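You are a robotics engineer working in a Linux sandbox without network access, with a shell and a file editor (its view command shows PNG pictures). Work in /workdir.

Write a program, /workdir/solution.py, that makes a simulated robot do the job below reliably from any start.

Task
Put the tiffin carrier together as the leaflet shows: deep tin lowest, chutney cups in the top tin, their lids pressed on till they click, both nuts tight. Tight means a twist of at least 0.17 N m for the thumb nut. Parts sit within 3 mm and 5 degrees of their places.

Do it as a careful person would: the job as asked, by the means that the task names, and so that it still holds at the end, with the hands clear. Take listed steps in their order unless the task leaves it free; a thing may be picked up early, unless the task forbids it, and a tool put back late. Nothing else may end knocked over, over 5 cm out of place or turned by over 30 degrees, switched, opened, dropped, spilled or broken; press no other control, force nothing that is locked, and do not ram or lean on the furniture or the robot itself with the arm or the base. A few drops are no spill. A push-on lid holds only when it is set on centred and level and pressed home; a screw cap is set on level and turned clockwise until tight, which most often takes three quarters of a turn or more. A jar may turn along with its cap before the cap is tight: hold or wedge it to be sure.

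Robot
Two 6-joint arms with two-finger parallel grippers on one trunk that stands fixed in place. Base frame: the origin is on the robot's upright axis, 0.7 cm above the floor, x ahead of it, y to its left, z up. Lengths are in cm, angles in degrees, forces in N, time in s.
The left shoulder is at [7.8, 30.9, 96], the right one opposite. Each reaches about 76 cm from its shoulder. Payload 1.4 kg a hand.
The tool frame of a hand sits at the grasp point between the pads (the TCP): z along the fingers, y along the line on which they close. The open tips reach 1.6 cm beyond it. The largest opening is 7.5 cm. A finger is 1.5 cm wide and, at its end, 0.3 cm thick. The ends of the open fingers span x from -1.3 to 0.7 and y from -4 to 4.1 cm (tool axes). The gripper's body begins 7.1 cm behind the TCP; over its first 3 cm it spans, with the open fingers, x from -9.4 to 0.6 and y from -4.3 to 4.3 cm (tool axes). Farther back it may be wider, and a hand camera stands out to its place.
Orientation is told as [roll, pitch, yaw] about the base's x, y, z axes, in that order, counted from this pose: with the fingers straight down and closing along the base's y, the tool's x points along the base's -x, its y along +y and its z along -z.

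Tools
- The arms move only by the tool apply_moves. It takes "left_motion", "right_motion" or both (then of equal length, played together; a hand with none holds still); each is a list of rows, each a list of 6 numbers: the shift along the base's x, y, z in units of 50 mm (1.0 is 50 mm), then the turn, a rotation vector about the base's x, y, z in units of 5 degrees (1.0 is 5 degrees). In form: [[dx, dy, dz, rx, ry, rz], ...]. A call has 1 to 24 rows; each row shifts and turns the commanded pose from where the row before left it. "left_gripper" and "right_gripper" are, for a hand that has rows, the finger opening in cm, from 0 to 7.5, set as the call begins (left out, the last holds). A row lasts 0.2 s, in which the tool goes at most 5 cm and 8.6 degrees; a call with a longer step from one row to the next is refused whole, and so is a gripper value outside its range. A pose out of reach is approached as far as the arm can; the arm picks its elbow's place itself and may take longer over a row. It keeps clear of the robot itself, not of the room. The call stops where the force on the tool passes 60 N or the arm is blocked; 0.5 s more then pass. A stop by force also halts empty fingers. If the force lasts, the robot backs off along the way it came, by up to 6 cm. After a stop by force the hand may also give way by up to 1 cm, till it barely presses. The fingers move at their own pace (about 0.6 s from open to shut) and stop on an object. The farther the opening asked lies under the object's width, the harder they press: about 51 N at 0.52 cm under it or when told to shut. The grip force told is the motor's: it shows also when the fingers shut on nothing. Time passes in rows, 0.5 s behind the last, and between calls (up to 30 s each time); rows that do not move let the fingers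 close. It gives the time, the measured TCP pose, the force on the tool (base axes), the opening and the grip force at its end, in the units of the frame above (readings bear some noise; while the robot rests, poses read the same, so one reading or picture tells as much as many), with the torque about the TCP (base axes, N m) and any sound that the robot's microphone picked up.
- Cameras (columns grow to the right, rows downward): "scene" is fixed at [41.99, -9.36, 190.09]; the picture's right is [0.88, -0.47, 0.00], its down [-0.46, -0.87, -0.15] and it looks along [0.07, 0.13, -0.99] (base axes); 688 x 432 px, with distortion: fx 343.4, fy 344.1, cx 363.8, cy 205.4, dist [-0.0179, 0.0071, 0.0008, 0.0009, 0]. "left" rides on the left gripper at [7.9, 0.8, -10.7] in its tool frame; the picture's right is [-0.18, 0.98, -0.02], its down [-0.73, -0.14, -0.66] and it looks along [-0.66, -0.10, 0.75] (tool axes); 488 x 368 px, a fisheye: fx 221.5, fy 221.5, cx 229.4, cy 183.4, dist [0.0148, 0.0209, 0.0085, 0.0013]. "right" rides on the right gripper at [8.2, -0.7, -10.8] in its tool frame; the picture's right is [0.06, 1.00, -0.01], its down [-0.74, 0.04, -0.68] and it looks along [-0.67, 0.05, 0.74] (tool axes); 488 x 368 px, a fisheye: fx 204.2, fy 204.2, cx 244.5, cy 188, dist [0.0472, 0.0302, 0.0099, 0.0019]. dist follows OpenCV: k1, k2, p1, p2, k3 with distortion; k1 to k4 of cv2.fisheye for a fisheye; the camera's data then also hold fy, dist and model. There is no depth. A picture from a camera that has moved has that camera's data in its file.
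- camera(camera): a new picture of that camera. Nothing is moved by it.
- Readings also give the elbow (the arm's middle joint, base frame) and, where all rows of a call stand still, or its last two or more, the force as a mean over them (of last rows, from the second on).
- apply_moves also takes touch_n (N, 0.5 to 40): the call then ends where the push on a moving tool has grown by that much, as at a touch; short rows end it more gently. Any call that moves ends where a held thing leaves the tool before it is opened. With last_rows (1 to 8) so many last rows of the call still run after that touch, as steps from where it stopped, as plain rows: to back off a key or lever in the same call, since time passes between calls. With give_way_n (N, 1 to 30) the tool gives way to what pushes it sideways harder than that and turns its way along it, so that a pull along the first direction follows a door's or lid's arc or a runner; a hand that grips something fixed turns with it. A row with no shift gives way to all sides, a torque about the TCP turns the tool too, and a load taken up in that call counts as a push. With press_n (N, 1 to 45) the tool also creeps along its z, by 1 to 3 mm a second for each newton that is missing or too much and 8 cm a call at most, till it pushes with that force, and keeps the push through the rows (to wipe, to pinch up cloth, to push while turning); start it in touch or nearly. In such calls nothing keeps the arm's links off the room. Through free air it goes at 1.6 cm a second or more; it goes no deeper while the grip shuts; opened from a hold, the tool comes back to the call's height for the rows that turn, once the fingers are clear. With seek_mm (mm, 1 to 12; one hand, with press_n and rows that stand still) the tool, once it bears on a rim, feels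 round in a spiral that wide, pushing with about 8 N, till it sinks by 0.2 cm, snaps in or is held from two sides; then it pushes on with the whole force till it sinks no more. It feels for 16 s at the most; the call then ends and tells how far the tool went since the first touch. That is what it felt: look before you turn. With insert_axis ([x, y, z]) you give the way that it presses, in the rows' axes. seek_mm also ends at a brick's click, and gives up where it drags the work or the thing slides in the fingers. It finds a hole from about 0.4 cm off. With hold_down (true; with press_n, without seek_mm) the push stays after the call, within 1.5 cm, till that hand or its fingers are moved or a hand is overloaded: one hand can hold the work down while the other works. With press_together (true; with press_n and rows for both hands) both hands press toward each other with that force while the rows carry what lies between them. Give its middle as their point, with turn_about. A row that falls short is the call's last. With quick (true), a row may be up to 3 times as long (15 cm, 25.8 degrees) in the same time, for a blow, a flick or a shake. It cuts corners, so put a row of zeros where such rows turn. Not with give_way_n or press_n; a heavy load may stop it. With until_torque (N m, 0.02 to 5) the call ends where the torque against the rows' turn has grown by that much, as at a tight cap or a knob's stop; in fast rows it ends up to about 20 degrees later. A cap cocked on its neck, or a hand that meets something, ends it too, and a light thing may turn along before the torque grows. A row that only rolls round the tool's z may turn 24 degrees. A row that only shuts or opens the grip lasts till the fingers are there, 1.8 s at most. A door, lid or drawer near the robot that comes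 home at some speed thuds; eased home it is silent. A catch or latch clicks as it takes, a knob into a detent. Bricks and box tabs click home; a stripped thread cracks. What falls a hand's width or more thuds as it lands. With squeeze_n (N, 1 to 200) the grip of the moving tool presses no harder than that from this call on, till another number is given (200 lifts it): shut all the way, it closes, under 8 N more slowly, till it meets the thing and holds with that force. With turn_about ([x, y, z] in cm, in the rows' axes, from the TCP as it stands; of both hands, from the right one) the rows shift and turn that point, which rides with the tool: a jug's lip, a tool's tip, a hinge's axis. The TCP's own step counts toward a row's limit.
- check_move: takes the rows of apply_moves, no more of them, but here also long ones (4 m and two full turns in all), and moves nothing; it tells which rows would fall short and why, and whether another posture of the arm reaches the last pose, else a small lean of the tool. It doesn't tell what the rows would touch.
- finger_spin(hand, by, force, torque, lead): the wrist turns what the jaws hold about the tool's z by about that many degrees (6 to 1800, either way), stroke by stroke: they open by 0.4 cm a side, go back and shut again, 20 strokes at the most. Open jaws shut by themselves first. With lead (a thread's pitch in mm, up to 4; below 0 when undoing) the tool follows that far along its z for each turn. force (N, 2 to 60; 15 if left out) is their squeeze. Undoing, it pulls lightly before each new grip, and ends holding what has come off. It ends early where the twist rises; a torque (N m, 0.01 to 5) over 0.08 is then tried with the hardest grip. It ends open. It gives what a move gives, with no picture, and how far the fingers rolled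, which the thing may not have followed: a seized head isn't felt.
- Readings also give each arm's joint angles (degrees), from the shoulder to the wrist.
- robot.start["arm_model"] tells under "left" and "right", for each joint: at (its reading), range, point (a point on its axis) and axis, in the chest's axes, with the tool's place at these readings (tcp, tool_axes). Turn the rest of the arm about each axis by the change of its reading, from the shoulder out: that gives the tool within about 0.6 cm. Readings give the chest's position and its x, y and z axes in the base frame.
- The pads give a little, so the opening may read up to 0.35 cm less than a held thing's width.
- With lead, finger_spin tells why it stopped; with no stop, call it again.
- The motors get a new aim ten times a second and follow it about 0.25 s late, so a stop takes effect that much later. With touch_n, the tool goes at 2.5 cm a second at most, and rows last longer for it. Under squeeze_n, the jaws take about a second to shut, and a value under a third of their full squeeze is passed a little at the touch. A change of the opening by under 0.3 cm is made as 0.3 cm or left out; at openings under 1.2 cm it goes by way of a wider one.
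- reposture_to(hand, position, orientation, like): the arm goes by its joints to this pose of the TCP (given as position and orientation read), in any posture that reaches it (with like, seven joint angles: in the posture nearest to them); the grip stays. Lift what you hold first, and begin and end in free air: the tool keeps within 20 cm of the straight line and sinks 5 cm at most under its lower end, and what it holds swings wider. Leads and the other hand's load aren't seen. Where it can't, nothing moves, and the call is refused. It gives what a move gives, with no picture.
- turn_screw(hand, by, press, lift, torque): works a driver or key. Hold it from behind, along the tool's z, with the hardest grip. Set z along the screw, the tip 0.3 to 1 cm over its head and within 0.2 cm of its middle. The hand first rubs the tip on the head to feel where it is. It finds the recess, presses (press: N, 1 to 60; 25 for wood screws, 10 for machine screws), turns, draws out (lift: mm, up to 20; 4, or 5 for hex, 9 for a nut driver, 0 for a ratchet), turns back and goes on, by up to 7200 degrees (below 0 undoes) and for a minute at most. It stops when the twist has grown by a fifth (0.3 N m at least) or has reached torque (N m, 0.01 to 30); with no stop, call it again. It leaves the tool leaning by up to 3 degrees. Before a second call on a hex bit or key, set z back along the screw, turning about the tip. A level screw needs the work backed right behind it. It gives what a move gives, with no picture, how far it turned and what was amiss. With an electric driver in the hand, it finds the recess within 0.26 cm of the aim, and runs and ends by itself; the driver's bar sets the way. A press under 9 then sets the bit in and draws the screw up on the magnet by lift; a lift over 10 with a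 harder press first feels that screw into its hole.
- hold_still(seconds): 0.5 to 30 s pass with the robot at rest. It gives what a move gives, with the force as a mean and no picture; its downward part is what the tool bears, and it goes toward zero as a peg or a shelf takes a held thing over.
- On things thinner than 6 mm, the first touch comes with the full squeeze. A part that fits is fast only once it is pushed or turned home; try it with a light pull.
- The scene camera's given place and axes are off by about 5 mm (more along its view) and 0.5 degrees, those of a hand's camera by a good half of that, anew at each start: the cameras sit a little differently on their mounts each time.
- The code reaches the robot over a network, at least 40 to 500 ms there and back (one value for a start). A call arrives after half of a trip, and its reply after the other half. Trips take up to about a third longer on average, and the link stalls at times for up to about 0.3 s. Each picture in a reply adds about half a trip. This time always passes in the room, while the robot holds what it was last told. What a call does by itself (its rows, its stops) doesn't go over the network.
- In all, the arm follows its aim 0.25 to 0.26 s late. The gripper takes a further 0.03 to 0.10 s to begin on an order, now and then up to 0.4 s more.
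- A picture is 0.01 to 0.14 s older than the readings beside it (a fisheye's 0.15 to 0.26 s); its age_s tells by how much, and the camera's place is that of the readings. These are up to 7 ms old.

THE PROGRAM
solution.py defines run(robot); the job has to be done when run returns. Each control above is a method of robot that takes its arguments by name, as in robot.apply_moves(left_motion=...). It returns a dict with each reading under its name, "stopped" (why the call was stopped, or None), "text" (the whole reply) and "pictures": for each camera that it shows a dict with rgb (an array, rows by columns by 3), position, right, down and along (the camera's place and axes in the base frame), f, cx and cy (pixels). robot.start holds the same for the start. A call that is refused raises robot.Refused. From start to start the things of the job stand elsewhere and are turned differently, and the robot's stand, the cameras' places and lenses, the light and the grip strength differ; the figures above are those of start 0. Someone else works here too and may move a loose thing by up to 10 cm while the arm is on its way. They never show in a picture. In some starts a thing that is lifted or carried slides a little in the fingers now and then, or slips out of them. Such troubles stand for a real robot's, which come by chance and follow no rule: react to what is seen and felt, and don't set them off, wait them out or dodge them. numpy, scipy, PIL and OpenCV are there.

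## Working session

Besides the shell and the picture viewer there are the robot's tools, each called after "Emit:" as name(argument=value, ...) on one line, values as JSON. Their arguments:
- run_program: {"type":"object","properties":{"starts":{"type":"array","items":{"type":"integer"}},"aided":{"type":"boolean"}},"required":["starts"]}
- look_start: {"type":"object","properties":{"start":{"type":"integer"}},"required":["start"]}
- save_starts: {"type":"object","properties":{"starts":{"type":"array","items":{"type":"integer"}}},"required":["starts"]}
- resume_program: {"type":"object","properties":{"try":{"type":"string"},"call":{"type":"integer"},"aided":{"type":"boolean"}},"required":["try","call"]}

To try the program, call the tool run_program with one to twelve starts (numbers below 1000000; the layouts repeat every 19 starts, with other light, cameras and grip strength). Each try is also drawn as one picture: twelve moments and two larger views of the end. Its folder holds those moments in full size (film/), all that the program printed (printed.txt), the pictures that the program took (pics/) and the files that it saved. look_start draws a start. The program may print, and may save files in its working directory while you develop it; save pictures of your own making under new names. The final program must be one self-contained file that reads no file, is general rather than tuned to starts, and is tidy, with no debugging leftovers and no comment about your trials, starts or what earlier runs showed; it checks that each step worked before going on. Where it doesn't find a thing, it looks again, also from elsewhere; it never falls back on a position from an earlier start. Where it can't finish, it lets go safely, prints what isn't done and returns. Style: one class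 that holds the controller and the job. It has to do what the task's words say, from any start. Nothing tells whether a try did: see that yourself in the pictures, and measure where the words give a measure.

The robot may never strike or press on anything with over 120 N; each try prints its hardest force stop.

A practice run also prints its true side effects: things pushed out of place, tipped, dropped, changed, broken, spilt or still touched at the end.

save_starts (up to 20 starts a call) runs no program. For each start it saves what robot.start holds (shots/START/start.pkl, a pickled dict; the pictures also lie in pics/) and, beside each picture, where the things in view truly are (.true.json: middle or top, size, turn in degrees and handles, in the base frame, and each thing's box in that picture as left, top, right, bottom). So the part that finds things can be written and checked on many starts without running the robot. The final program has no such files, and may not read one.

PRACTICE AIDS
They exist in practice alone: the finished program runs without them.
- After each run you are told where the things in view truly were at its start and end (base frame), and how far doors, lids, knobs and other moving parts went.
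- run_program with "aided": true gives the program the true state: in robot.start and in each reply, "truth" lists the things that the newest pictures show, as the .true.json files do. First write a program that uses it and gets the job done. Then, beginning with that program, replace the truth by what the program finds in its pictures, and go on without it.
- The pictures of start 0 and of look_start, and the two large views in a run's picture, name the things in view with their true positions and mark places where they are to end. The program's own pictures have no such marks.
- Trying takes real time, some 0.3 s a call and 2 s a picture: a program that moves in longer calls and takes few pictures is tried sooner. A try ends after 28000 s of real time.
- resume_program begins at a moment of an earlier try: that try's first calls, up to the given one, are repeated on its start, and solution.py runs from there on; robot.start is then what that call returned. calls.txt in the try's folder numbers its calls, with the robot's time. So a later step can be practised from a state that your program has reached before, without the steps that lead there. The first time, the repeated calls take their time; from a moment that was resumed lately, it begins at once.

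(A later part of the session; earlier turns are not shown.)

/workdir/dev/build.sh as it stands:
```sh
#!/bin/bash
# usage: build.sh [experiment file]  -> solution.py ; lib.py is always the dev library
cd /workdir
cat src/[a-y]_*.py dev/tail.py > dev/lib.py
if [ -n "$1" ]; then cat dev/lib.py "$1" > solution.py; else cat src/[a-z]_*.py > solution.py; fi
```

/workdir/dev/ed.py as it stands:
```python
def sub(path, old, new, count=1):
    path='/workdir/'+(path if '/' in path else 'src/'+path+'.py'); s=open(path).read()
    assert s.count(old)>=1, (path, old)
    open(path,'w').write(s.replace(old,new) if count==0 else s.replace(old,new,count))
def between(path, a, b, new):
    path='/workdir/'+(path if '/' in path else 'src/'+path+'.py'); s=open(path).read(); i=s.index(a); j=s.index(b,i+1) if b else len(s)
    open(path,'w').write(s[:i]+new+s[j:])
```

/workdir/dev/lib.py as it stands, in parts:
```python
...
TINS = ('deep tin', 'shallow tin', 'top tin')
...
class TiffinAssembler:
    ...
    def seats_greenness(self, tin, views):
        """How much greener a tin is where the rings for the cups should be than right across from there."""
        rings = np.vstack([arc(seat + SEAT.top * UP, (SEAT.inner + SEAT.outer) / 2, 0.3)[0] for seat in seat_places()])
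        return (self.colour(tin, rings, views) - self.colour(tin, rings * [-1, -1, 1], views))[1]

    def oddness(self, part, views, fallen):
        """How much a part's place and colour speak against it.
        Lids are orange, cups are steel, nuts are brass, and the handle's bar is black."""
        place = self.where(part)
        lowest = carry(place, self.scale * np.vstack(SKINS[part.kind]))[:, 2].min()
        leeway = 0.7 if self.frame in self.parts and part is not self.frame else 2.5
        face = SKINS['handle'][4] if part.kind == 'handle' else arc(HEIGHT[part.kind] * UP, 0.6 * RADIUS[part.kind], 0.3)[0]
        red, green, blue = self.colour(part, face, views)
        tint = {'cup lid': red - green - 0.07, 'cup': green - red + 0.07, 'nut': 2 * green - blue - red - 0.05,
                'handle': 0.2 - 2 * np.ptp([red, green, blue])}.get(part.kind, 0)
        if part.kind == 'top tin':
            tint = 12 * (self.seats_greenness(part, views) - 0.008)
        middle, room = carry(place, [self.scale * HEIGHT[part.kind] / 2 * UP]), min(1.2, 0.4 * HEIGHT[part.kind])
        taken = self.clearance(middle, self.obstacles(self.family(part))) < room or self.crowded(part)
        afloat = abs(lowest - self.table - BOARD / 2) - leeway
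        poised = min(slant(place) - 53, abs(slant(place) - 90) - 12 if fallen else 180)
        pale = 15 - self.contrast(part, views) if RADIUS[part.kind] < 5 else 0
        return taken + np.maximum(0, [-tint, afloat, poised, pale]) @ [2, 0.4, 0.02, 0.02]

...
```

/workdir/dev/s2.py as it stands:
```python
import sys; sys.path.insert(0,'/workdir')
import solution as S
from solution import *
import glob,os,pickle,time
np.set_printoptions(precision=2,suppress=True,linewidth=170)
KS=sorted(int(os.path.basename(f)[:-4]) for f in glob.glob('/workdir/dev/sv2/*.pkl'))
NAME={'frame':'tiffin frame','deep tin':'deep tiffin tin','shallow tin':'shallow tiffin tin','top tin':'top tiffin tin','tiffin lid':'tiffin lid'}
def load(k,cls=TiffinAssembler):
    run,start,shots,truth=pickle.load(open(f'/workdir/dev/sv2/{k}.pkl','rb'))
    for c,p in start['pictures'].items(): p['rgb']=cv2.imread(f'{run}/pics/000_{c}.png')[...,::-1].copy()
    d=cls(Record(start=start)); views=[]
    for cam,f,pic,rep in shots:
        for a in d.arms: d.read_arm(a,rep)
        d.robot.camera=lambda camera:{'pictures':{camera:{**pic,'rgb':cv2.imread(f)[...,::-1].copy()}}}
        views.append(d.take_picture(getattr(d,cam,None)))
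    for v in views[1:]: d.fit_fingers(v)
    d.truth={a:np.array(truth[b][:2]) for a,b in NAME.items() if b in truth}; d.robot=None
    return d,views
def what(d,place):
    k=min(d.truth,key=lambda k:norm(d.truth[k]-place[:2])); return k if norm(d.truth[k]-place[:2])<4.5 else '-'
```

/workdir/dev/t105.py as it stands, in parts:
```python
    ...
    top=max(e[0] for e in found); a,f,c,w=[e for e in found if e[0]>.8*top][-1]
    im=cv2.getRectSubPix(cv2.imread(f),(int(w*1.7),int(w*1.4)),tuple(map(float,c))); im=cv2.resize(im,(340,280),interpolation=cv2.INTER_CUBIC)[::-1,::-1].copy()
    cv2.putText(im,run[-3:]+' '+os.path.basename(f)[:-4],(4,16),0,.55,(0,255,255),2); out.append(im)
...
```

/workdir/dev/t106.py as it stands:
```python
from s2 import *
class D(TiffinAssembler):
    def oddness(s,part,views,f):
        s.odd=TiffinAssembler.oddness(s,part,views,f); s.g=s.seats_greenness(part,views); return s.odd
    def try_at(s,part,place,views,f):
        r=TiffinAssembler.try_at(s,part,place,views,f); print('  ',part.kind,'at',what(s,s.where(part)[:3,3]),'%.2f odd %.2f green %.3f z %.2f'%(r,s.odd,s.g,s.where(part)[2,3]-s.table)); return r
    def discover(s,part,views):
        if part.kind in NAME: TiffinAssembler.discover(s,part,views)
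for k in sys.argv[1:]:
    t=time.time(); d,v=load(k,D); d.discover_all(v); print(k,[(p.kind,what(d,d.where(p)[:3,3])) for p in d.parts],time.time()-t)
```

```bash
cd /workdir/dev; cat /tmp/bash_jobs.1000/dbe233a11365/stdout; cat > t108.py <<'EOF'
import pickle,glob,numpy as np,collections
np.set_printoptions(precision=3,suppress=True,linewidth=170)
R=collections.defaultdict(list);G=collections.defaultdict(list); late=[]
for f in glob.glob('/tmp/r107_*.pkl'):
    k=int(f[10:-4]); tries,res=pickle.load(open(f,'rb'))
    if any(t[0]!='frame' and not t[5] for t in tries): late.append(k)
    best={}
    for t in tries: best[t[:2]]=max(best.get(t[:2],-9),t[2])
    for a,b in best.items(): R[a].append((round(float(b),2),k))
    for a,b in res.items(): G[a].append(b[1:])
print('frame late',late)
for a in sorted(R):
    v=sorted(R[a]); print(a,len(v),v[:5] if a[0]==a[1] else v[-4:],'med',v[len(v)//2][0])
for a,v in G.items():
    v=np.sort(v,0); print(a); print(v[[0,1,2,3,len(v)//2,-4,-3,-2,-1]].T)
EOF
python t108.py
```

```text
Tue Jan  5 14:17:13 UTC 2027
frame late [174]
('deep tin', '-') 9 [(0.2, 147), (0.31, 90), (0.31, 175), (0.35, 128)] med 0.19
('deep tin', 'deep tin') 73 [(0.54, 175), (0.6, 88), (0.6, 90), (0.6, 115), (0.6, 147)] med 0.67
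('deep tin', 'frame') 2 [(-2.15, 88), (-2.11, 117)] med -2.11
('deep tin', 'shallow tin') 10 [(0.38, 175), (0.42, 115), (0.46, 90), (0.48, 67)] med 0.37
('frame', '-') 22 [(0.35, 143), (0.38, 142), (0.41, 126), (0.46, 83)] med 0.28
('frame', 'deep tin') 50 [(0.28, 179), (0.32, 145), (0.33, 153), (0.34, 134)] med 0.18
('frame', 'frame') 73 [(0.56, 83), (0.57, 148), (0.59, 117), (0.61, 143), (0.62, 101)] med 0.7
('frame', 'shallow tin') 53 [(0.26, 174), (0.28, 144), (0.29, 135), (0.37, 139)] med 0.19
('frame', 'tiffin lid') 48 [(0.28, 88), (0.28, 153), (0.29, 143), (0.4, 117)] med 0.22
('frame', 'top tin') 56 [(0.34, 178), (0.38, 85), (0.39, 121), (0.39, 140)] med 0.22
('shallow tin', '-') 9 [(0.17, 101), (0.23, 121), (0.24, 83), (0.26, 134)] med 0.16
('shallow tin', 'frame') 4 [(-1.33, 135), (-1.22, 149), (-1.18, 73), (-1.15, 134)] med -1.18
('shallow tin', 'shallow tin') 73 [(0.48, 101), (0.51, 149), (0.55, 121), (0.59, 83), (0.6, 104)] med 0.68
('tiffin lid', '-') 10 [(0.17, 111), (0.19, 134), (0.21, 174), (0.32, 95)] med 0.14
('tiffin lid', 'deep tin') 10 [(-0.03, 101), (0.09, 95), (0.11, 134), (0.18, 174)] med -0.22
('tiffin lid', 'frame') 1 [(0.33, 174)] med 0.33
('tiffin lid', 'shallow tin') 10 [(-0.03, 91), (0.32, 174), (0.34, 134), (0.36, 130)] med -0.31
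('tiffin lid', 'tiffin lid') 73 [(0.44, 149), (0.56, 130), (0.57, 95), (0.57, 134), (0.58, 175)] med 0.74
('top tin', '-') 9 [(0.0, 83), (0.0, 115), (0.02, 110), (0.29, 80)] med -0.02
('top tin', 'deep tin') 12 [(0.38, 110), (0.39, 135), (0.39, 149), (0.42, 174)] med 0.35
('top tin', 'frame') 1 [(-1.93, 149)] med -1.93
('top tin', 'shallow tin') 14 [(0.4, 67), (0.41, 153), (0.42, 115), (0.42, 137)] med 0.33
('top tin', 'tiffin lid') 8 [(-0.7, 83), (-0.68, 149), (-0.56, 115), (0.13, 134)] med -0.7
('top tin', 'top tin') 73 [(0.53, 118), (0.57, 134), (0.58, 137), (0.58, 175), (0.59, 80)] med 0.7
top tin
[[0.008 0.012 0.012 0.013 0.019 0.035 0.038 0.048 0.056]
 [0.01  0.012 0.012 0.012 0.019 0.031 0.031 0.04  0.047]
 [0.423 0.523 0.531 0.542 0.648 0.783 0.794 0.798 0.802]]
deep tin
[[-0.001 -0.001 -0.001 -0.001  0.     0.     0.     0.001  0.001]
 [-0.001 -0.001 -0.001 -0.     0.     0.     0.     0.001  0.001]
 [ 0.394  0.433  0.542  0.551  0.714  0.852  0.856  0.867  0.868]]
shallow tin
[[-0.001 -0.001 -0.001 -0.     0.     0.001  0.001  0.001  0.001]
 [-0.001 -0.001 -0.001 -0.     0.     0.001  0.001  0.001  0.001]
 [ 0.45   0.452  0.505  0.506  0.668  0.882  0.906  0.963  0.967]]
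```

```bash
cd /workdir/dev; cat > e.py <<'EOF'
from ed import *
sub('g_survey', """        if part.kind == 'top tin':
            tint = 12 * (self.seats_greenness(part, views) - 0.008)
""", """        if part.kind in TINS:
            rings = self.seats_greenness(part, views)
            tint = 30 * (rings - 0.006 if part.kind == 'top tin' else 0.002 - abs(rings))
""")
sub('g_survey', '''"""How much a part's place and colour speak against it.
        Lids are orange, cups are steel, nuts are brass, and the handle's bar is black."""''',
'''"""How much a part's place and colour speak against it. Lids are orange, cups are steel,
        nuts are brass, the handle's bar is black, and only the top tin has green rings."""''')
EOF
python e.py; bash build.sh; python lint.py | head -4; (OMP_NUM_THREADS=1 python t106.py 174 118 137 > /tmp/o0 2>&1 & OMP_NUM_THREADS=1 python t106.py 134 175 101 > /tmp/o1 2>&1; wait); cat /tmp/o0 /tmp/o1 | grep -v "frame at\| at - \|tiffin lid at" | cut -c1-170; ls ../runs/045_start173/pics | grep "png" | sort -n | awk '{a[NR]=$0} END{for(i=1;i<=NR;i++) if(a[i]~/scene/ && a[i+1]~/left/ && a[i+5]~/left/ && a[i+6]~/right/&& a[i+10]~/right/) print a[i-4],a[i-3],a[i-2],a[i-1],a[i]}'
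```

```text
unused method __init__
unused record field key 708
2366 lines; over 120: 45 over 130: 0 max 130
["                print(f'Setback: {trouble}')", "        print('Not done: ' + ', '.join(name for name, _ in steps) if steps else 'The tiffin carrier is put together.')"]
   top tin at deep tin 0.27 odd 0.33 green 0.000 z 0.50
   top tin at top tin 0.62 odd 0.00 green 0.013 z 0.08
   deep tin at deep tin 0.68 odd 0.00 green 0.000 z 0.84
   shallow tin at shallow tin 0.64 odd 0.00 green 0.000 z 0.64
174 [('top tin', 'top tin'), ('tiffin lid', 'tiffin lid'), ('frame', 'frame'), ('deep tin', 'deep tin'), ('shallow tin', 'shallow tin')] 34.69978976249695
   top tin at shallow tin 0.20 odd 0.39 green 0.000 z -0.33
   top tin at top tin 0.53 odd 0.00 green 0.023 z 0.82
   top tin at deep tin 0.10 odd 0.45 green 0.000 z 1.45
   top tin at tiffin lid -0.99 odd 1.45 green 0.000 z -2.79
   deep tin at deep tin 0.63 odd 0.00 green -0.000 z 0.92
   shallow tin at shallow tin 0.67 odd 0.00 green -0.000 z 0.71
118 [('frame', 'frame'), ('top tin', 'top tin'), ('tiffin lid', 'tiffin lid'), ('deep tin', 'deep tin'), ('shallow tin', 'shallow tin')] 21.671794652938843
   top tin at shallow tin 0.26 odd 0.40 green 0.000 z -0.38
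   top tin at top tin 0.58 odd 0.00 green 0.027 z 0.62
   top tin at deep tin 0.19 odd 0.36 green 0.000 z 1.24
   top tin at tiffin lid -1.12 odd 1.52 green 0.000 z -2.92
   deep tin at deep tin 0.63 odd 0.00 green 0.000 z 0.77
   shallow tin at shallow tin 0.77 odd 0.00 green -0.000 z 0.60
137 [('frame', 'frame'), ('top tin', 'top tin'), ('tiffin lid', 'tiffin lid'), ('deep tin', 'deep tin'), ('shallow tin', 'shallow tin')] 21.144949197769165
   top tin at top tin 0.57 odd 0.00 green 0.013 z 0.54
   top tin at shallow tin 0.12 odd 0.41 green 0.000 z -0.34
   top tin at deep tin -0.04 odd 0.54 green 0.000 z 1.67
   top tin at tiffin lid -0.02 odd 0.33 green 0.000 z -0.07
   deep tin at deep tin 0.63 odd 0.00 green -0.000 z 0.68
   shallow tin at shallow tin 0.61 odd 0.00 green -0.000 z 0.65
   shallow tin at frame -1.15 odd 1.82 green 0.000 z -2.32
134 [('frame', 'frame'), ('top tin', 'top tin'), ('tiffin lid', 'tiffin lid'), ('deep tin', 'deep tin'), ('shallow tin', 'shallow tin')] 33.248124837875366
   top tin at shallow tin 0.15 odd 0.41 green 0.000 z -0.41
   top tin at top tin 0.58 odd 0.00 green 0.024 z 0.65
   top tin at deep tin 0.04 odd 0.44 green -0.000 z 1.32
   top tin at tiffin lid -0.94 odd 1.37 green 0.000 z -2.59
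   deep tin at deep tin 0.54 odd 0.00 green 0.000 z 0.88
   deep tin at shallow tin 0.38 odd 0.29 green -0.000 z -0.96
   shallow tin at shallow tin 0.67 odd 0.00 green 0.000 z 0.62
175 [('frame', 'frame'), ('top tin', 'top tin'), ('tiffin lid', 'tiffin lid'), ('deep tin', 'deep tin'), ('shallow tin', 'shallow tin')] 32.75414037704468
   top tin at top tin 0.63 odd 0.00 green 0.027 z 0.69
   deep tin at deep tin 0.65 odd 0.00 green -0.000 z 0.86
   shallow tin at shallow tin 0.48 odd 0.00 green -0.000 z 0.85
101 [('frame', 'frame'), ('top tin', 'top tin'), ('tiffin lid', 'tiffin lid'), ('deep tin', 'deep tin'), ('shallow tin', 'shallow tin')] 24.793907403945923
 000_left.png 000_right.png 000_scene.png 005_scene.png
1148_right.png 1153_right.png 1162_right.png 1176_right.png 1184_scene.png
1437_right.png 1440_right.png 1448_right.png 1458_right.png 1463_scene.png
```

```bash
cd /workdir/runs/045_start173/pics; f=$(ls | grep png | sort -n | awk -F_ '$1>1400 && $1<1463' | tail -12); echo $f; python /workdir/dev/mont.py /tmp/m.png 4 0.6 $f; cd /workdir; sed -n 20,52p src/e_motion.py
```

```text
1402_right.png 1405_right.png 1408_scene.png 1412_right.png 1421_right.png 1437_right.png 1440_right.png 1448_right.png 1458_right.png
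            reading = reading @ inverse(self.true_tool(arm, joint_angles(arm, reading)[0], reading)[0]) @ tool
        return reading

    def spare(self, arm, tool):
        """How many degrees the tightest joint has to spare at this true pose of the tool."""
        foot = pose(arm.shoulder)
        angles, stretch = joint_angles(arm, foot @ nudge(-self.mean[arm.foot_error]) @ inverse(foot) @ tool)
        angles = angles - self.mean[arm.joint_error[:6]]
        return min(stretch, np.min(angles - arm.limits[:, 0]), np.min(arm.limits[:, 1] - angles))

    def send(self, arm, aims, pace=4.5, rest=0, **options):
        """Leads the commanded pose through the aims, by at most `pace` cm a row, and rests some rows."""
        rows = []
        for aim in aims:
            step = gap(arm.aim, aim)
            count = max(1, math.ceil(max(norm(step[:3]) / pace, norm(step[3:]) / DEG / min(8, 4 * pace))))
            rows += [list(np.r_[step[:3], step[3:] / DEG] / 5 / count)] * count
            arm.aim = aim
        self.rested = not aims and not options
        rows += [[0.0] * 6] * rest
        for first in range(0, len(rows), 24):
            reply = self.robot.apply_moves(**{arm.name + '_motion': rows[first:first + 24]}, **options)
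            for each in self.arms:
                self.read_arm(each, reply)
            if self.closing and any(sound in (reply.get('heard') or '') for sound in ('snap', 'click')):
                self.closing.fast = True
            arm.astray |= 'out of reach' in reply['text']
            if reply['stopped']:
                arm.aim, arm.astray = arm.reading, True
                raise Trouble(reply['stopped'])

    def aim_anew(self, arm):
        """After a stop or a move out of reach, the commanded pose is known only roughly. In free air, this sets it."""
```

View /tmp/m.png

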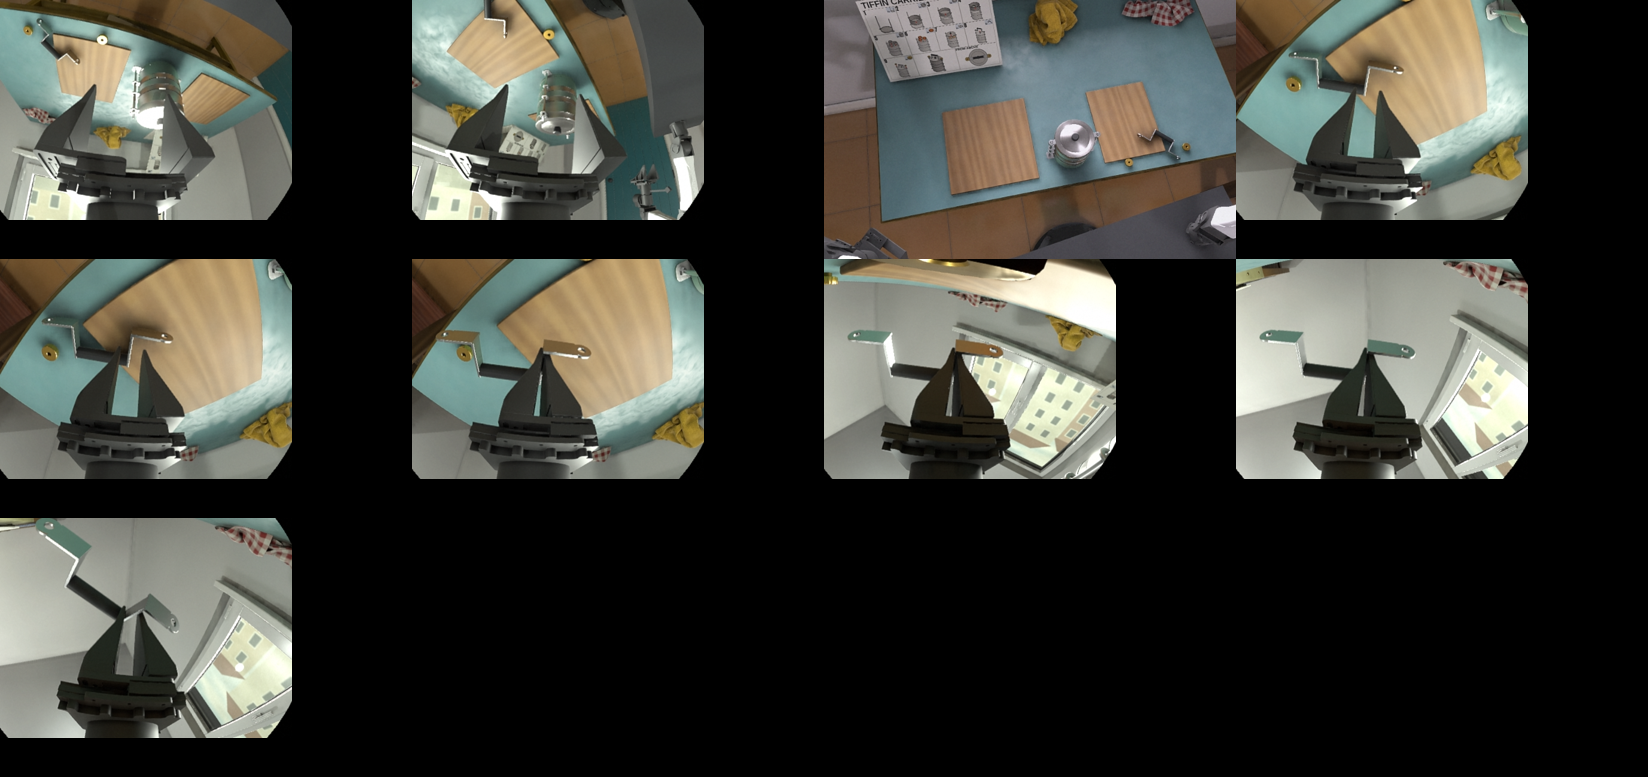

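Emit:
run_program(starts=[183,184,185,186,187,188,189,190,191,193], aided=false)

```text
start 183: the program ran to its end; ended at 3979 s after 2541 calls; force stops 0; side effects: none; picture: runs/048_start183/film.png
truly, at the start (base frame, cm): tiffin frame middle [59.7, 4.0, 81.7], turned -81.0 degrees; deep tiffin tin middle [54.5, 20.6, 77.2], turned -123.0 degrees; shallow tiffin tin middle [53.4, 34.4, 76.4], turned 167.0 degrees; top tiffin tin middle [68.4, 19.8, 77.0], turned -51.0 degrees; tiffin lid middle [70.0, 34.4, 75.7], turned -51.0 degrees; tiffin handle middle [66.3, -23.1, 77.0], turned 82.0 degrees; chutney cup middle [38.6, -20.2, 75.2], turned 49.0 degrees; chutney cup middle [50.2, -30.2, 76.1], turned 61.0 degrees; chutney cup middle [41.4, -9.8, 75.2], turned 81.0 degrees; cup lid middle [48.6, 4.0, 74.1], turned -79.0 degrees; cup lid middle [52.7, -18.6, 75.0], turned -36.0 degrees; cup lid middle [40.2, -29.0, 74.6], turned -66.0 degrees; thumb nut middle [53.3, -33.4, 74.5], turned -28.0 degrees; thumb nut middle [61.7, -17.3, 75.2], turned 136.0 degrees; cup board middle [56.2, -20.8, 74.1], turned -96.0 degrees; tin board middle [61.9, 27.9, 74.1], turned -96.0 degrees
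truly, at the end (base frame, cm): tiffin frame middle [52.9, -0.1, 81.7], turned -99.0 degrees; deep tiffin tin middle [52.9, -0.1, 77.4], turned -99.0 degrees; shallow tiffin tin middle [52.9, 0.0, 81.7], turned 81.0 degrees; top tiffin tin middle [53.0, -0.1, 85.8], turned -99.0 degrees; tiffin lid middle [53.0, -0.1, 88.9], turned -99.0 degrees; tiffin handle middle [53.0, -0.1, 91.0], turned 81.0 degrees; thumb nut middle [54.0, 6.7, 89.5], turned -97.0 degrees; thumb nut middle [51.8, -6.9, 89.5], turned 176.0 degrees
truly, parts that move: brown carton back bottom flap turns from 90 (shut) to 0 (open) degrees: 0 at the start, 0 to 0 on the way, 0 at the end
Setback: stopped in row 1 (left hand): the held thing left the tool; the commanded pose is now the measured one
Setback: stopped in row 1 (left hand): the held thing left the tool; the commanded pose is now the measured one
The tiffin carrier is put together.

start 184: the program ran to its end; ended at 3693 s after 2228 calls; force stops 0; side effects: none; picture: runs/048_start184/film.png
truly, at the start (base frame, cm): tiffin frame middle [50.9, 2.0, 81.1], turned -92.0 degrees; deep tiffin tin middle [49.5, 23.1, 76.8], turned -158.0 degrees; shallow tiffin tin middle [51.6, 35.8, 76.0], turned 17.0 degrees; top tiffin tin middle [63.8, 18.1, 76.6], turned -57.0 degrees; tiffin lid middle [66.8, 32.4, 75.3], turned -57.0 degrees; tiffin handle middle [57.5, -26.0, 76.6], turned 75.0 degrees; chutney cup middle [37.4, -27.4, 75.7], turned 13.0 degrees; chutney cup middle [42.2, -15.5, 75.7], turned -97.0 degrees; chutney cup middle [40.7, -4.0, 74.8], turned 127.0 degrees; cup lid middle [50.9, -15.3, 74.6], turned 121.0 degrees; cup lid middle [46.7, -19.9, 74.6], turned 155.0 degrees; cup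 lid middle [37.4, -37.6, 73.8], turned 3.0 degrees; thumb nut middle [43.5, 9.5, 74.0], turned -65.0 degrees; thumb nut middle [35.8, -15.7, 74.9], turned -151.0 degrees; cup board middle [47.4, -22.3, 73.8], turned -102.0 degrees; tin board middle [58.2, 26.8, 73.7], turned -102.0 degrees
truly, at the end (base frame, cm): tiffin frame middle [43.6, -1.6, 81.1], turned -101.0 degrees; deep tiffin tin middle [43.6, -1.5, 77.0], turned 79.0 degrees; shallow tiffin tin middle [43.6, -1.5, 81.2], turned -101.0 degrees; top tiffin tin middle [43.6, -1.5, 85.2], turned -101.0 degrees; tiffin lid middle [43.5, -1.6, 88.2], turned -101.0 degrees; tiffin handle middle [43.6, -1.7, 90.3], turned 79.0 degrees; thumb nut middle [42.3, -8.2, 88.8], turned -123.0 degrees; thumb nut middle [44.9, 5.0, 88.8], turned 36.0 degrees
truly, parts that move: brown carton back wall turns from 90 (shut) to 0 (open) degrees: 178 at the start, 178 to 178 on the way, 178 at the end; brown carton back top flap turns from 90 (shut) to 0 (open) degrees: 0 at the start, 0 to 0 on the way, 0 at the end; brown carton back bottom flap turns from 90 (shut) to 0 (open) degrees: 0 at the start, 0 to 0 on the way, 0 at the end
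The tiffin carrier is put together.

start 185: the program ran to its end; ended at 4208 s after 2754 calls; force stops 0; side effects: none; picture: runs/048_start185/film.png
truly, at the start (base frame, cm): tiffin frame middle [52.7, -3.6, 81.5], turned -72.0 degrees; deep tiffin tin middle [43.9, 16.4, 77.0], turned 116.0 degrees; shallow tiffin tin middle [45.9, 31.6, 76.2], turned 55.0 degrees; top tiffin tin middle [61.5, 14.4, 76.7], turned -50.0 degrees; tiffin lid middle [64.5, 28.4, 75.5], turned -58.0 degrees; tiffin handle middle [55.0, -27.3, 76.6], turned 66.0 degrees; chutney cup middle [33.5, -16.8, 75.4], turned 92.0 degrees; chutney cup middle [46.0, -17.8, 75.7], turned 38.0 degrees; chutney cup middle [29.2, -30.2, 75.0], turned -103.0 degrees; cup lid middle [37.7, -8.6, 73.9], turned -56.0 degrees; cup lid middle [41.4, -25.8, 74.6], turned 40.0 degrees; cup lid middle [45.6, -43.0, 73.9], turned -43.0 degrees; thumb nut middle [51.2, -21.1, 74.9], turned -16.0 degrees; thumb nut middle [30.8, -42.6, 74.1], turned -45.0 degrees; cup board middle [46.2, -27.0, 73.8], turned -99.0 degrees; tin board middle [54.2, 23.0, 73.8], turned -95.0 degrees
truly, at the end (base frame, cm): tiffin frame middle [43.8, -5.4, 81.5], turned -104.0 degrees; deep tiffin tin middle [43.8, -5.4, 77.2], turned 77.0 degrees; shallow tiffin tin middle [43.8, -5.3, 81.6], turned -103.0 degrees; top tiffin tin middle [43.9, -5.3, 85.7], turned -104.0 degrees; tiffin lid middle [43.8, -5.4, 88.9], turned -104.0 degrees; tiffin handle middle [43.9, -5.4, 90.9], turned 76.0 degrees; thumb nut middle [45.4, 1.4, 89.4], turned 149.0 degrees; thumb nut middle [42.2, -12.2, 89.4], turned 130.0 degrees; cup board middle [46.2, -27.0, 73.8], turned -99.0 degrees
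Setback: not found: frame, top tin, tiffin lid, deep tin, shallow tin, handle, cup lid, cup lid, cup lid, cup, cup, cup, nut, nut
Setback: not found: frame, top tin, tiffin lid, deep tin, shallow tin, handle, cup lid, cup lid, cup lid, cup, cup, cup, nut, nut
Setback: not found: frame, top tin, tiffin lid, deep tin, shallow tin, handle, cup lid, cup lid, cup lid, cup, cup, cup, nut, nut
Setback: not found: frame, top tin, tiffin lid, deep tin, shallow tin, handle, cup lid, cup lid, cup lid, cup, cup, cup, nut, nut
Setback: not found: frame, top tin, tiffin lid, deep tin, shallow tin, handle, cup lid, cup lid, cup lid, cup, cup, cup, nut, nut
The tiffin carrier is put together.

start 186: the program ran to its end; ended at 3460 s after 2568 calls; force stops 0; side effects: none; picture: runs/048_start186/film.png
truly, at the start (base frame, cm): tiffin frame middle [50.8, -9.0, 81.8], turned -90.0 degrees; deep tiffin tin middle [45.5, 10.5, 77.5], turned -17.0 degrees; shallow tiffin tin middle [54.5, 31.9, 76.5], turned -2.0 degrees; top tiffin tin middle [62.3, 6.5, 77.2], turned -58.0 degrees; tiffin lid middle [71.4, 26.5, 75.7], turned -96.0 degrees; tiffin handle middle [54.5, -35.7, 77.2], turned 78.0 degrees; chutney cup middle [32.3, -22.6, 76.0], turned 150.0 degrees; chutney cup middle [41.2, -10.7, 75.5], turned -129.0 degrees; chutney cup middle [35.6, -33.0, 76.3], turned -77.0 degrees; cup lid middle [27.8, -45.7, 74.4], turned 5.0 degrees; cup lid middle [45.4, -30.2, 75.2], turned 145.0 degrees; cup lid middle [39.3, -41.9, 75.2], turned -175.0 degrees; thumb nut middle [50.6, -29.4, 75.4], turned 60.0 degrees; thumb nut middle [51.3, -22.7, 75.4], turned 64.0 degrees; cup board middle [45.3, -32.4, 74.4], turned -103.0 degrees; tin board middle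 [56.8, 15.3, 74.4], turned -103.0 degrees
truly, at the end (base frame, cm): tiffin frame middle [44.2, -7.1, 81.8], turned -111.0 degrees; deep tiffin tin middle [44.2, -7.1, 77.7], turned 69.0 degrees; shallow tiffin tin middle [44.2, -7.0, 81.9], turned -111.0 degrees; top tiffin tin middle [44.2, -7.1, 85.9], turned -111.0 degrees; tiffin lid middle [44.3, -7.1, 89.0], turned -111.0 degrees; tiffin handle middle [44.2, -7.1, 91.0], turned 69.0 degrees; thumb nut middle [41.7, -13.4, 89.5], turned 129.0 degrees; thumb nut middle [46.6, -0.7, 89.6], turned -3.0 degrees; cup board middle [45.4, -32.4, 74.4], turned -103.0 degrees
truly, parts that move: brown carton back bottom flap turns from 90 (shut) to 0 (open) degrees: 0 at the start, 0 to 0 on the way, 0 at the end; brown carton back wall turns from 90 (shut) to 0 (open) degrees: 178 at the start, 178 to 178 on the way, 178 at the end
Setback: the fingers slipped off a nut
Setback: stopped in row 15 (left hand): the held thing left the tool; the commanded pose is now the measured one
Setback: stopped in row 10 (left hand): the held thing left the tool; the commanded pose is now the measured one
Setback: stopped in row 1 (right hand): the held thing left the tool; the commanded pose is now the measured one
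The tiffin carrier is put together.

start 187: the program ran to its end; ended at 3417 s after 3030 calls; force stops 0; side effects: none; picture: runs/048_start187/film.png
truly, at the start (base frame, cm): tiffin frame middle [52.1, 15.7, 81.1], turned -86.0 degrees; deep tiffin tin middle [42.9, 33.0, 76.7], turned -147.0 degrees; shallow tiffin tin middle [41.0, 56.4, 75.8], turned -31.0 degrees; top tiffin tin middle [58.1, 35.9, 76.4], turned -40.0 degrees; tiffin lid middle [60.2, 60.0, 74.9], turned -170.0 degrees; tiffin handle middle [61.6, -5.3, 76.3], turned 106.0 degrees; chutney cup middle [49.6, -15.2, 75.4], turned 4.0 degrees; chutney cup middle [54.7, -25.6, 74.6], turned 161.0 degrees; chutney cup middle [40.2, -5.0, 75.4], turned 47.0 degrees; cup lid middle [54.9, 2.9, 74.3], turned -158.0 degrees; cup lid middle [49.2, -6.4, 74.3], turned 147.0 degrees; cup lid middle [38.1, 10.5, 73.5], turned -148.0 degrees; thumb nut middle [46.9, -21.2, 73.8], turned -3.0 degrees; thumb nut middle [63.6, -17.8, 73.8], turned -157.0 degrees; tin board middle [49.6, 43.0, 73.5], turned -85.0 degrees
truly, at the end (base frame, cm): tiffin frame middle [44.0, 12.2, 81.1], turned -82.0 degrees; deep tiffin tin middle [43.9, 12.3, 76.8], turned 98.0 degrees; shallow tiffin tin middle [44.0, 12.3, 81.2], turned -82.0 degrees; top tiffin tin middle [44.0, 12.3, 85.2], turned -82.0 degrees; tiffin lid middle [44.1, 12.2, 88.4], turned 98.0 degrees; tiffin handle middle [44.1, 12.1, 90.4], turned 98.0 degrees; thumb nut middle [43.0, 19.1, 89.0], turned 124.0 degrees; thumb nut middle [44.9, 5.3, 88.9], turned 74.0 degrees; tin board middle [49.6, 43.0, 73.5], turned -85.0 degrees
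truly, parts that move: brown carton back wall turns from 90 (shut) to 0 (open) degrees: 178 at the start, 178 to 178 on the way, 178 at the end
Setback: the cup does not go into its place
The tiffin carrier is put together.

start 188: the program ran to its end; ended at 2402 s after 1467 calls; force stops 0; side effects: none; picture: runs/048_start188/film.png
truly, at the start (base frame, cm): tiffin frame middle [60.0, 0.5, 82.4], turned -79.0 degrees; deep tiffin tin middle [44.5, 20.0, 78.2], turned 14.0 degrees; shallow tiffin tin middle [44.8, 35.5, 77.4], turned 178.0 degrees; top tiffin tin middle [62.9, 18.8, 78.0], turned -44.0 degrees; tiffin lid middle [60.6, 35.1, 76.7], turned 133.0 degrees; tiffin handle middle [63.3, -19.9, 77.8], turned 75.0 degrees; chutney cup middle [48.9, -15.0, 76.9], turned -99.0 degrees; chutney cup middle [39.3, -23.6, 76.2], turned -19.0 degrees; chutney cup middle [44.8, -34.8, 76.2], turned -56.0 degrees; cup lid middle [41.4, -3.7, 75.1], turned 61.0 degrees; cup lid middle [54.6, -22.3, 75.8], turned -58.0 degrees; cup lid middle [43.7, -11.4, 75.6], turned 132.0 degrees; thumb nut middle [50.9, -43.6, 75.3], turned -174.0 degrees; thumb nut middle [58.2, -12.9, 76.1], turned 9.0 degrees; cup board middle [55.7, -21.6, 75.1], turned -88.0 degrees; tin board middle [54.6, 26.7, 75.1], turned -89.0 degrees
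truly, at the end (base frame, cm): tiffin frame middle [47.0, -1.6, 82.4], turned -93.0 degrees; deep tiffin tin middle [47.1, -1.6, 78.3], turned -93.0 degrees; shallow tiffin tin middle [47.1, -1.5, 82.5], turned 86.0 degrees; top tiffin tin middle [47.1, -1.5, 86.4], turned -93.0 degrees; tiffin lid middle [60.6, 35.1, 76.7], turned 133.0 degrees; tiffin handle middle [63.3, -19.8, 77.8], turned 75.0 degrees; chutney cup middle [48.8, 1.1, 86.1], turned -102.0 degrees; chutney cup middle [48.6, -4.2, 86.1], turned -49.0 degrees; cup lid middle [44.1, -1.3, 87.5], turned -2.0 degrees; cup lid middle [48.8, 1.1, 87.5], turned -17.0 degrees; cup lid middle [48.2, -4.0, 87.8], turned 124.0 degrees; thumb nut middle [50.9, -43.6, 75.3], turned -174.0 degrees; thumb nut middle [58.2, -12.9, 76.1], turned 9.0 degrees
truly, parts that move: brown carton back wall turns from 90 (shut) to 0 (open) degrees: 178 at the start, 178 to 178 on the way, 178 at the end
Setback: the fingers missed the cup lid
Setback: a cup lid does not click
Setback: no hand can take the cup lid to its place
Setback: no hand can take the cup lid to its place
Setback: no hand can take the cup lid to its place
Setback: no hand can take the cup lid to its place
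Setback: no hand can take the cup lid to its place
Setback: no hand can take the cup lid to its place
Setback: no hand can take the cup lid to its place
Not done: lid of cup 3, tiffin lid, handle, left nut, right nut, tightening the left nut, tightening the right nut, the last check

start 189: the program ran to its end; ended at 2813 s after 2126 calls; force stops 0; side effects: none; picture: runs/048_start189/film.png
truly, at the start (base frame, cm): tiffin frame middle [51.6, 7.6, 81.6], turned -89.0 degrees; deep tiffin tin middle [45.1, 25.5, 77.1], turned 123.0 degrees; shallow tiffin tin middle [47.5, 41.2, 76.2], turned 171.0 degrees; top tiffin tin middle [61.9, 24.2, 76.8], turned -54.0 degrees; tiffin lid middle [62.3, 40.9, 75.5], turned 120.0 degrees; tiffin handle middle [55.9, -19.5, 76.8], turned 71.0 degrees; chutney cup middle [31.4, -22.8, 75.6], turned 2.0 degrees; chutney cup middle [32.4, -31.2, 75.0], turned -120.0 degrees; chutney cup middle [45.3, -33.5, 75.0], turned -50.0 degrees; cup lid middle [49.2, -10.2, 74.7], turned -145.0 degrees; cup lid middle [44.1, -15.6, 74.7], turned 38.0 degrees; cup lid middle [34.4, -11.9, 74.7], turned 144.0 degrees; thumb nut middle [34.1, 2.0, 74.1], turned 144.0 degrees; thumb nut middle [71.6, -21.5, 74.1], turned -14.0 degrees; tin board middle [55.5, 32.9, 73.9], turned -99.0 degrees; cup board middle [46.5, -15.1, 73.9], turned -100.0 degrees
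truly, at the end (base frame, cm): tiffin frame middle [43.9, 5.7, 81.6], turned -94.0 degrees; deep tiffin tin middle [43.9, 5.8, 77.3], turned 86.0 degrees; shallow tiffin tin middle [43.9, 5.8, 81.7], turned 86.0 degrees; top tiffin tin middle [43.9, 5.8, 85.8], turned -94.0 degrees; tiffin lid middle [43.9, 5.6, 89.0], turned 86.0 degrees; tiffin handle middle [43.9, 5.5, 91.1], turned 86.0 degrees; thumb nut middle [44.4, 12.7, 89.7], turned -36.0 degrees; thumb nut middle [43.3, -1.3, 89.5], turned -4.0 degrees
Setback: stopped in row 8 (right hand): the held thing left the tool; the commanded pose is now the measured one
The tiffin carrier is put together.

start 190: the program ran to its end; ended at 3066 s after 2279 calls; force stops 0; side effects: none; picture: runs/048_start190/film.png
truly, at the start (base frame, cm): tiffin frame middle [59.6, -3.3, 81.5], turned -103.0 degrees; deep tiffin tin middle [52.1, 32.5, 76.9], turned -72.0 degrees; shallow tiffin tin middle [53.7, 17.7, 76.1], turned -2.0 degrees; top tiffin tin middle [69.4, 14.0, 76.7], turned -49.0 degrees; tiffin lid middle [71.3, 32.0, 75.4], turned 124.0 degrees; tiffin handle middle [66.0, -29.2, 76.6], turned 89.0 degrees; chutney cup middle [48.9, -29.3, 75.7], turned 32.0 degrees; chutney cup middle [41.0, -32.8, 74.9], turned 67.0 degrees; chutney cup middle [48.3, -3.1, 74.9], turned -180.0 degrees; cup lid middle [50.8, -18.9, 74.6], turned 63.0 degrees; cup lid middle [55.4, -27.7, 74.6], turned -107.0 degrees; cup lid middle [50.3, -35.1, 74.6], turned 90.0 degrees; thumb nut middle [42.4, -10.8, 74.0], turned -60.0 degrees; thumb nut middle [54.2, -43.8, 74.0], turned -149.0 degrees; cup board middle [57.9, -26.2, 73.7], turned -94.0 degrees
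truly, at the end (base frame, cm): tiffin frame middle [50.6, -3.3, 81.5], turned -104.0 degrees; deep tiffin tin middle [50.7, -3.3, 77.1], turned -104.0 degrees; shallow tiffin tin middle [50.6, -3.2, 81.5], turned -105.0 degrees; top tiffin tin middle [50.6, -3.3, 85.7], turned -105.0 degrees; tiffin lid middle [50.6, -3.3, 88.9], turned 76.0 degrees; tiffin handle middle [50.7, -3.3, 91.0], turned 76.0 degrees; thumb nut middle [48.9, -10.1, 89.5], turned -56.0 degrees; thumb nut middle [52.3, 3.5, 89.5], turned 107.0 degrees
truly, parts that move: brown carton back bottom flap turns from 90 (shut) to 0 (open) degrees: 0 at the start, 0 to 0 on the way, 0 at the end; brown carton back wall turns from 90 (shut) to 0 (open) degrees: 178 at the start, 178 to 178 on the way, 178 at the end
Setback: stopped in row 7 (left hand): the held thing left the tool; the commanded pose is now the measured one
The tiffin carrier is put together.

start 191: the program ran to its end; ended at 2949 s after 2303 calls; force stops 0; side effects: none; picture: runs/048_start191/film.png
truly, at the start (base frame, cm): tiffin frame middle [59.0, -10.8, 81.7], turned -91.0 degrees; deep tiffin tin middle [52.9, 6.2, 77.3], turned 41.0 degrees; shallow tiffin tin middle [55.2, 23.2, 76.4], turned 164.0 degrees; top tiffin tin middle [69.1, 5.9, 77.0], turned -54.0 degrees; tiffin lid middle [74.4, 24.2, 75.7], turned 174.0 degrees; tiffin handle middle [45.9, -35.9, 76.9], turned -71.0 degrees; chutney cup middle [68.9, -47.7, 75.2], turned 124.0 degrees; chutney cup middle [43.8, -18.1, 75.2], turned 96.0 degrees; chutney cup middle [40.5, -29.7, 75.6], turned 105.0 degrees; cup lid middle [43.7, -10.7, 74.0], turned -135.0 degrees; cup lid middle [53.6, -30.5, 74.9], turned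 -15.0 degrees; cup lid middle [36.6, -40.6, 74.0], turned 179.0 degrees; thumb nut middle [52.8, -39.8, 75.1], turned 148.0 degrees; thumb nut middle [57.5, -28.1, 75.1], turned -51.0 degrees; cup board middle [54.5, -33.3, 74.0], turned -99.0 degrees
truly, at the end (base frame, cm): tiffin frame middle [50.1, -11.8, 81.7], turned -106.0 degrees; deep tiffin tin middle [50.1, -11.8, 77.4], turned 74.0 degrees; shallow tiffin tin middle [50.1, -11.8, 81.8], turned 74.0 degrees; top tiffin tin middle [50.1, -11.8, 85.9], turned -106.0 degrees; tiffin lid middle [50.1, -11.9, 89.1], turned 74.0 degrees; tiffin handle middle [50.1, -11.9, 91.2], turned 74.0 degrees; thumb nut middle [52.0, -5.1, 89.8], turned 106.0 degrees; thumb nut middle [48.1, -18.6, 89.6], turned -112.0 degrees; cup board middle [54.5, -33.3, 74.0], turned -99.0 degrees
truly, parts that move: brown carton left bottom flap turns from 90 (shut) to 0 (open) degrees: 0 at the start, 0 to 0 on the way, 0 at the end; brown carton back bottom flap turns from 90 (shut) to 0 (open) degrees: 0 at the start, 0 to 0 on the way, 0 at the end; brown carton back wall turns from 90 (shut) to 0 (open) degrees: 178 at the start, 178 to 178 on the way, 178 at the end; brown carton front bottom flap turns from 90 (shut) to 0 (open) degrees: 0 at the start, 0 to 0 on the way, 0 at the end
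The tiffin carrier is put together.

start 193: the program ran to its end; ended at 2696 s after 2236 calls; force stops 0; side effects: none; picture: runs/048_start193/film.png
truly, at the start (base frame, cm): tiffin frame middle [52.5, 3.6, 81.6], turned -75.0 degrees; deep tiffin tin middle [42.5, 24.5, 77.3], turned 19.0 degrees; shallow tiffin tin middle [58.5, 44.6, 76.4], turned -5.0 degrees; top tiffin tin middle [57.2, 26.1, 77.0], turned -36.0 degrees; tiffin lid middle [36.4, 39.3, 75.7], turned 154.0 degrees; tiffin handle middle [66.8, -15.7, 76.9], turned 104.0 degrees; chutney cup middle [70.5, -29.0, 75.2], turned 10.0 degrees; chutney cup middle [60.4, -8.4, 76.0], turned 175.0 degrees; chutney cup middle [57.0, -32.9, 75.2], turned -165.0 degrees; cup lid middle [40.6, -8.5, 74.1], turned -172.0 degrees; cup lid middle [55.8, -19.2, 74.9], turned 21.0 degrees; cup lid middle [50.0, -12.2, 74.9], turned 109.0 degrees; thumb nut middle [51.0, -30.1, 74.5], turned -149.0 degrees; thumb nut middle [43.1, -1.9, 74.3], turned 6.0 degrees; tin board middle [48.2, 32.7, 74.1], turned -81.0 degrees
truly, at the end (base frame, cm): tiffin frame middle [45.5, 0.3, 81.6], turned -103.0 degrees; deep tiffin tin middle [45.6, 0.3, 77.4], turned -103.0 degrees; shallow tiffin tin middle [45.5, 0.4, 81.7], turned -103.0 degrees; top tiffin tin middle [45.5, 0.4, 85.7], turned -103.0 degrees; tiffin lid middle [45.5, 0.2, 88.8], turned 77.0 degrees; tiffin handle middle [45.6, 0.2, 90.9], turned 77.0 degrees; thumb nut middle [44.0, -6.4, 89.4], turned -99.0 degrees; thumb nut middle [47.0, 7.0, 89.4], turned 145.0 degrees; tin board middle [48.2, 32.7, 74.1], turned -81.0 degrees
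truly, parts that move: brown carton back bottom flap turns from 90 (shut) to 0 (open) degrees: 0 at the start, 0 to 0 on the way, 0 at the end
The tiffin carrier is put together.
```

```bash
cd /workdir/dev; cp ../solution.py solution048.py; cp -r ../src src048; sed -i 's/(340,280)/(280,230)/' t105.py; OMP_NUM_THREADS=1 python t105.py 048 "{183:(53,-.1,85.8),184:(43.6,-1.5,85.2),185:(43.9,-5.3,85.7),186:(44.2,-7.1,85.9),187:(44,12.3,85.2),188:(47.1,-1.5,86.4),189:(43.9,5.8,85.8),190:(50.6,-3.3,85.7),191:(50.1,-11.8,85.9),193:(45.5,.4,85.7)}"
```

```text
(no output)
```

View /tmp/m.png

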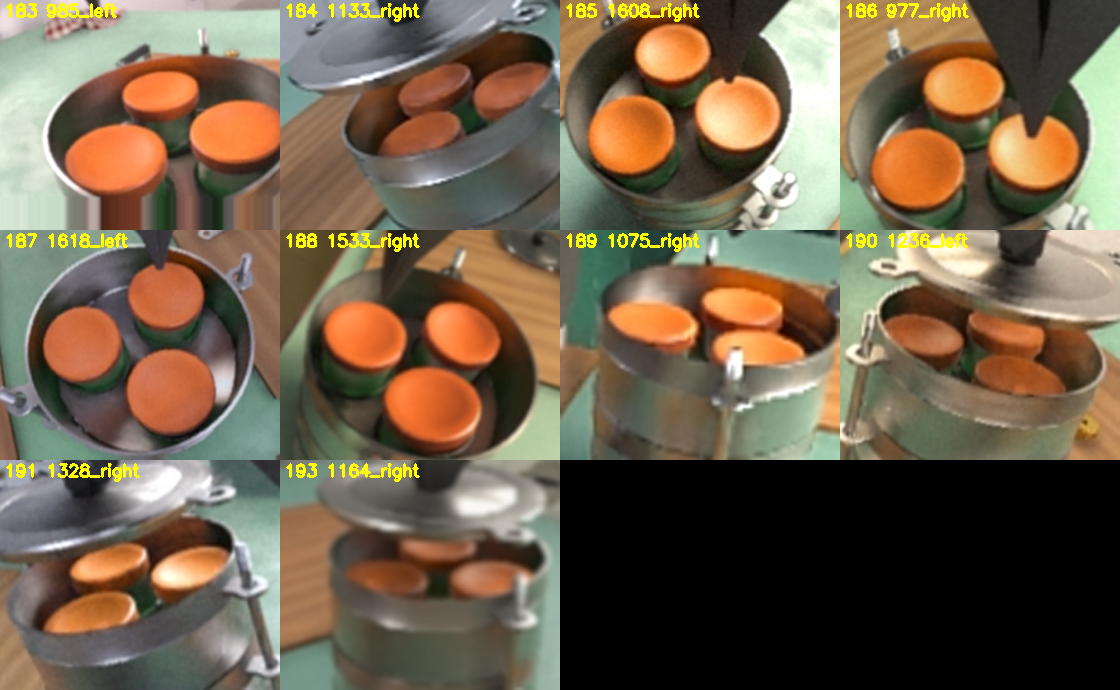

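```bash
cd /workdir; cmp solution.py runs/048_start193/solution.py && echo "identical to the tested file"; grep -n "^import\|^from\|^class\|^def run" solution.py; grep -nE "[^_a-z]open\(|imread|imwrite|pickle|np\.load|truth|TODO" solution.py; grep -n "print(" solution.py | cut -c1-110; grep -c "left the tool" runs/048_*/printed.txt
```

```text
identical to the tested file
8:import itertools
9:import math
10:from functools import partial
11:from types import SimpleNamespace as Record
13:import cv2
14:import numpy as np
15:from scipy.spatial.transform import Rotation
695:class Trouble(Exception):
699:class TiffinAssembler:
2365:def run(robot):
2346:                print(f'Setback: {trouble}')
2362:        print('Not done: ' + ', '.join(name for name, _ in steps) if steps else 'The tiffin carrier is pu
runs/048_start183/printed.txt:2
runs/048_start184/printed.txt:0
runs/048_start185/printed.txt:0
runs/048_start186/printed.txt:3
runs/048_start187/printed.txt:0
runs/048_start188/printed.txt:0
runs/048_start189/printed.txt:1
runs/048_start190/printed.txt:1
runs/048_start191/printed.txt:0
runs/048_start193/printed.txt:0
```

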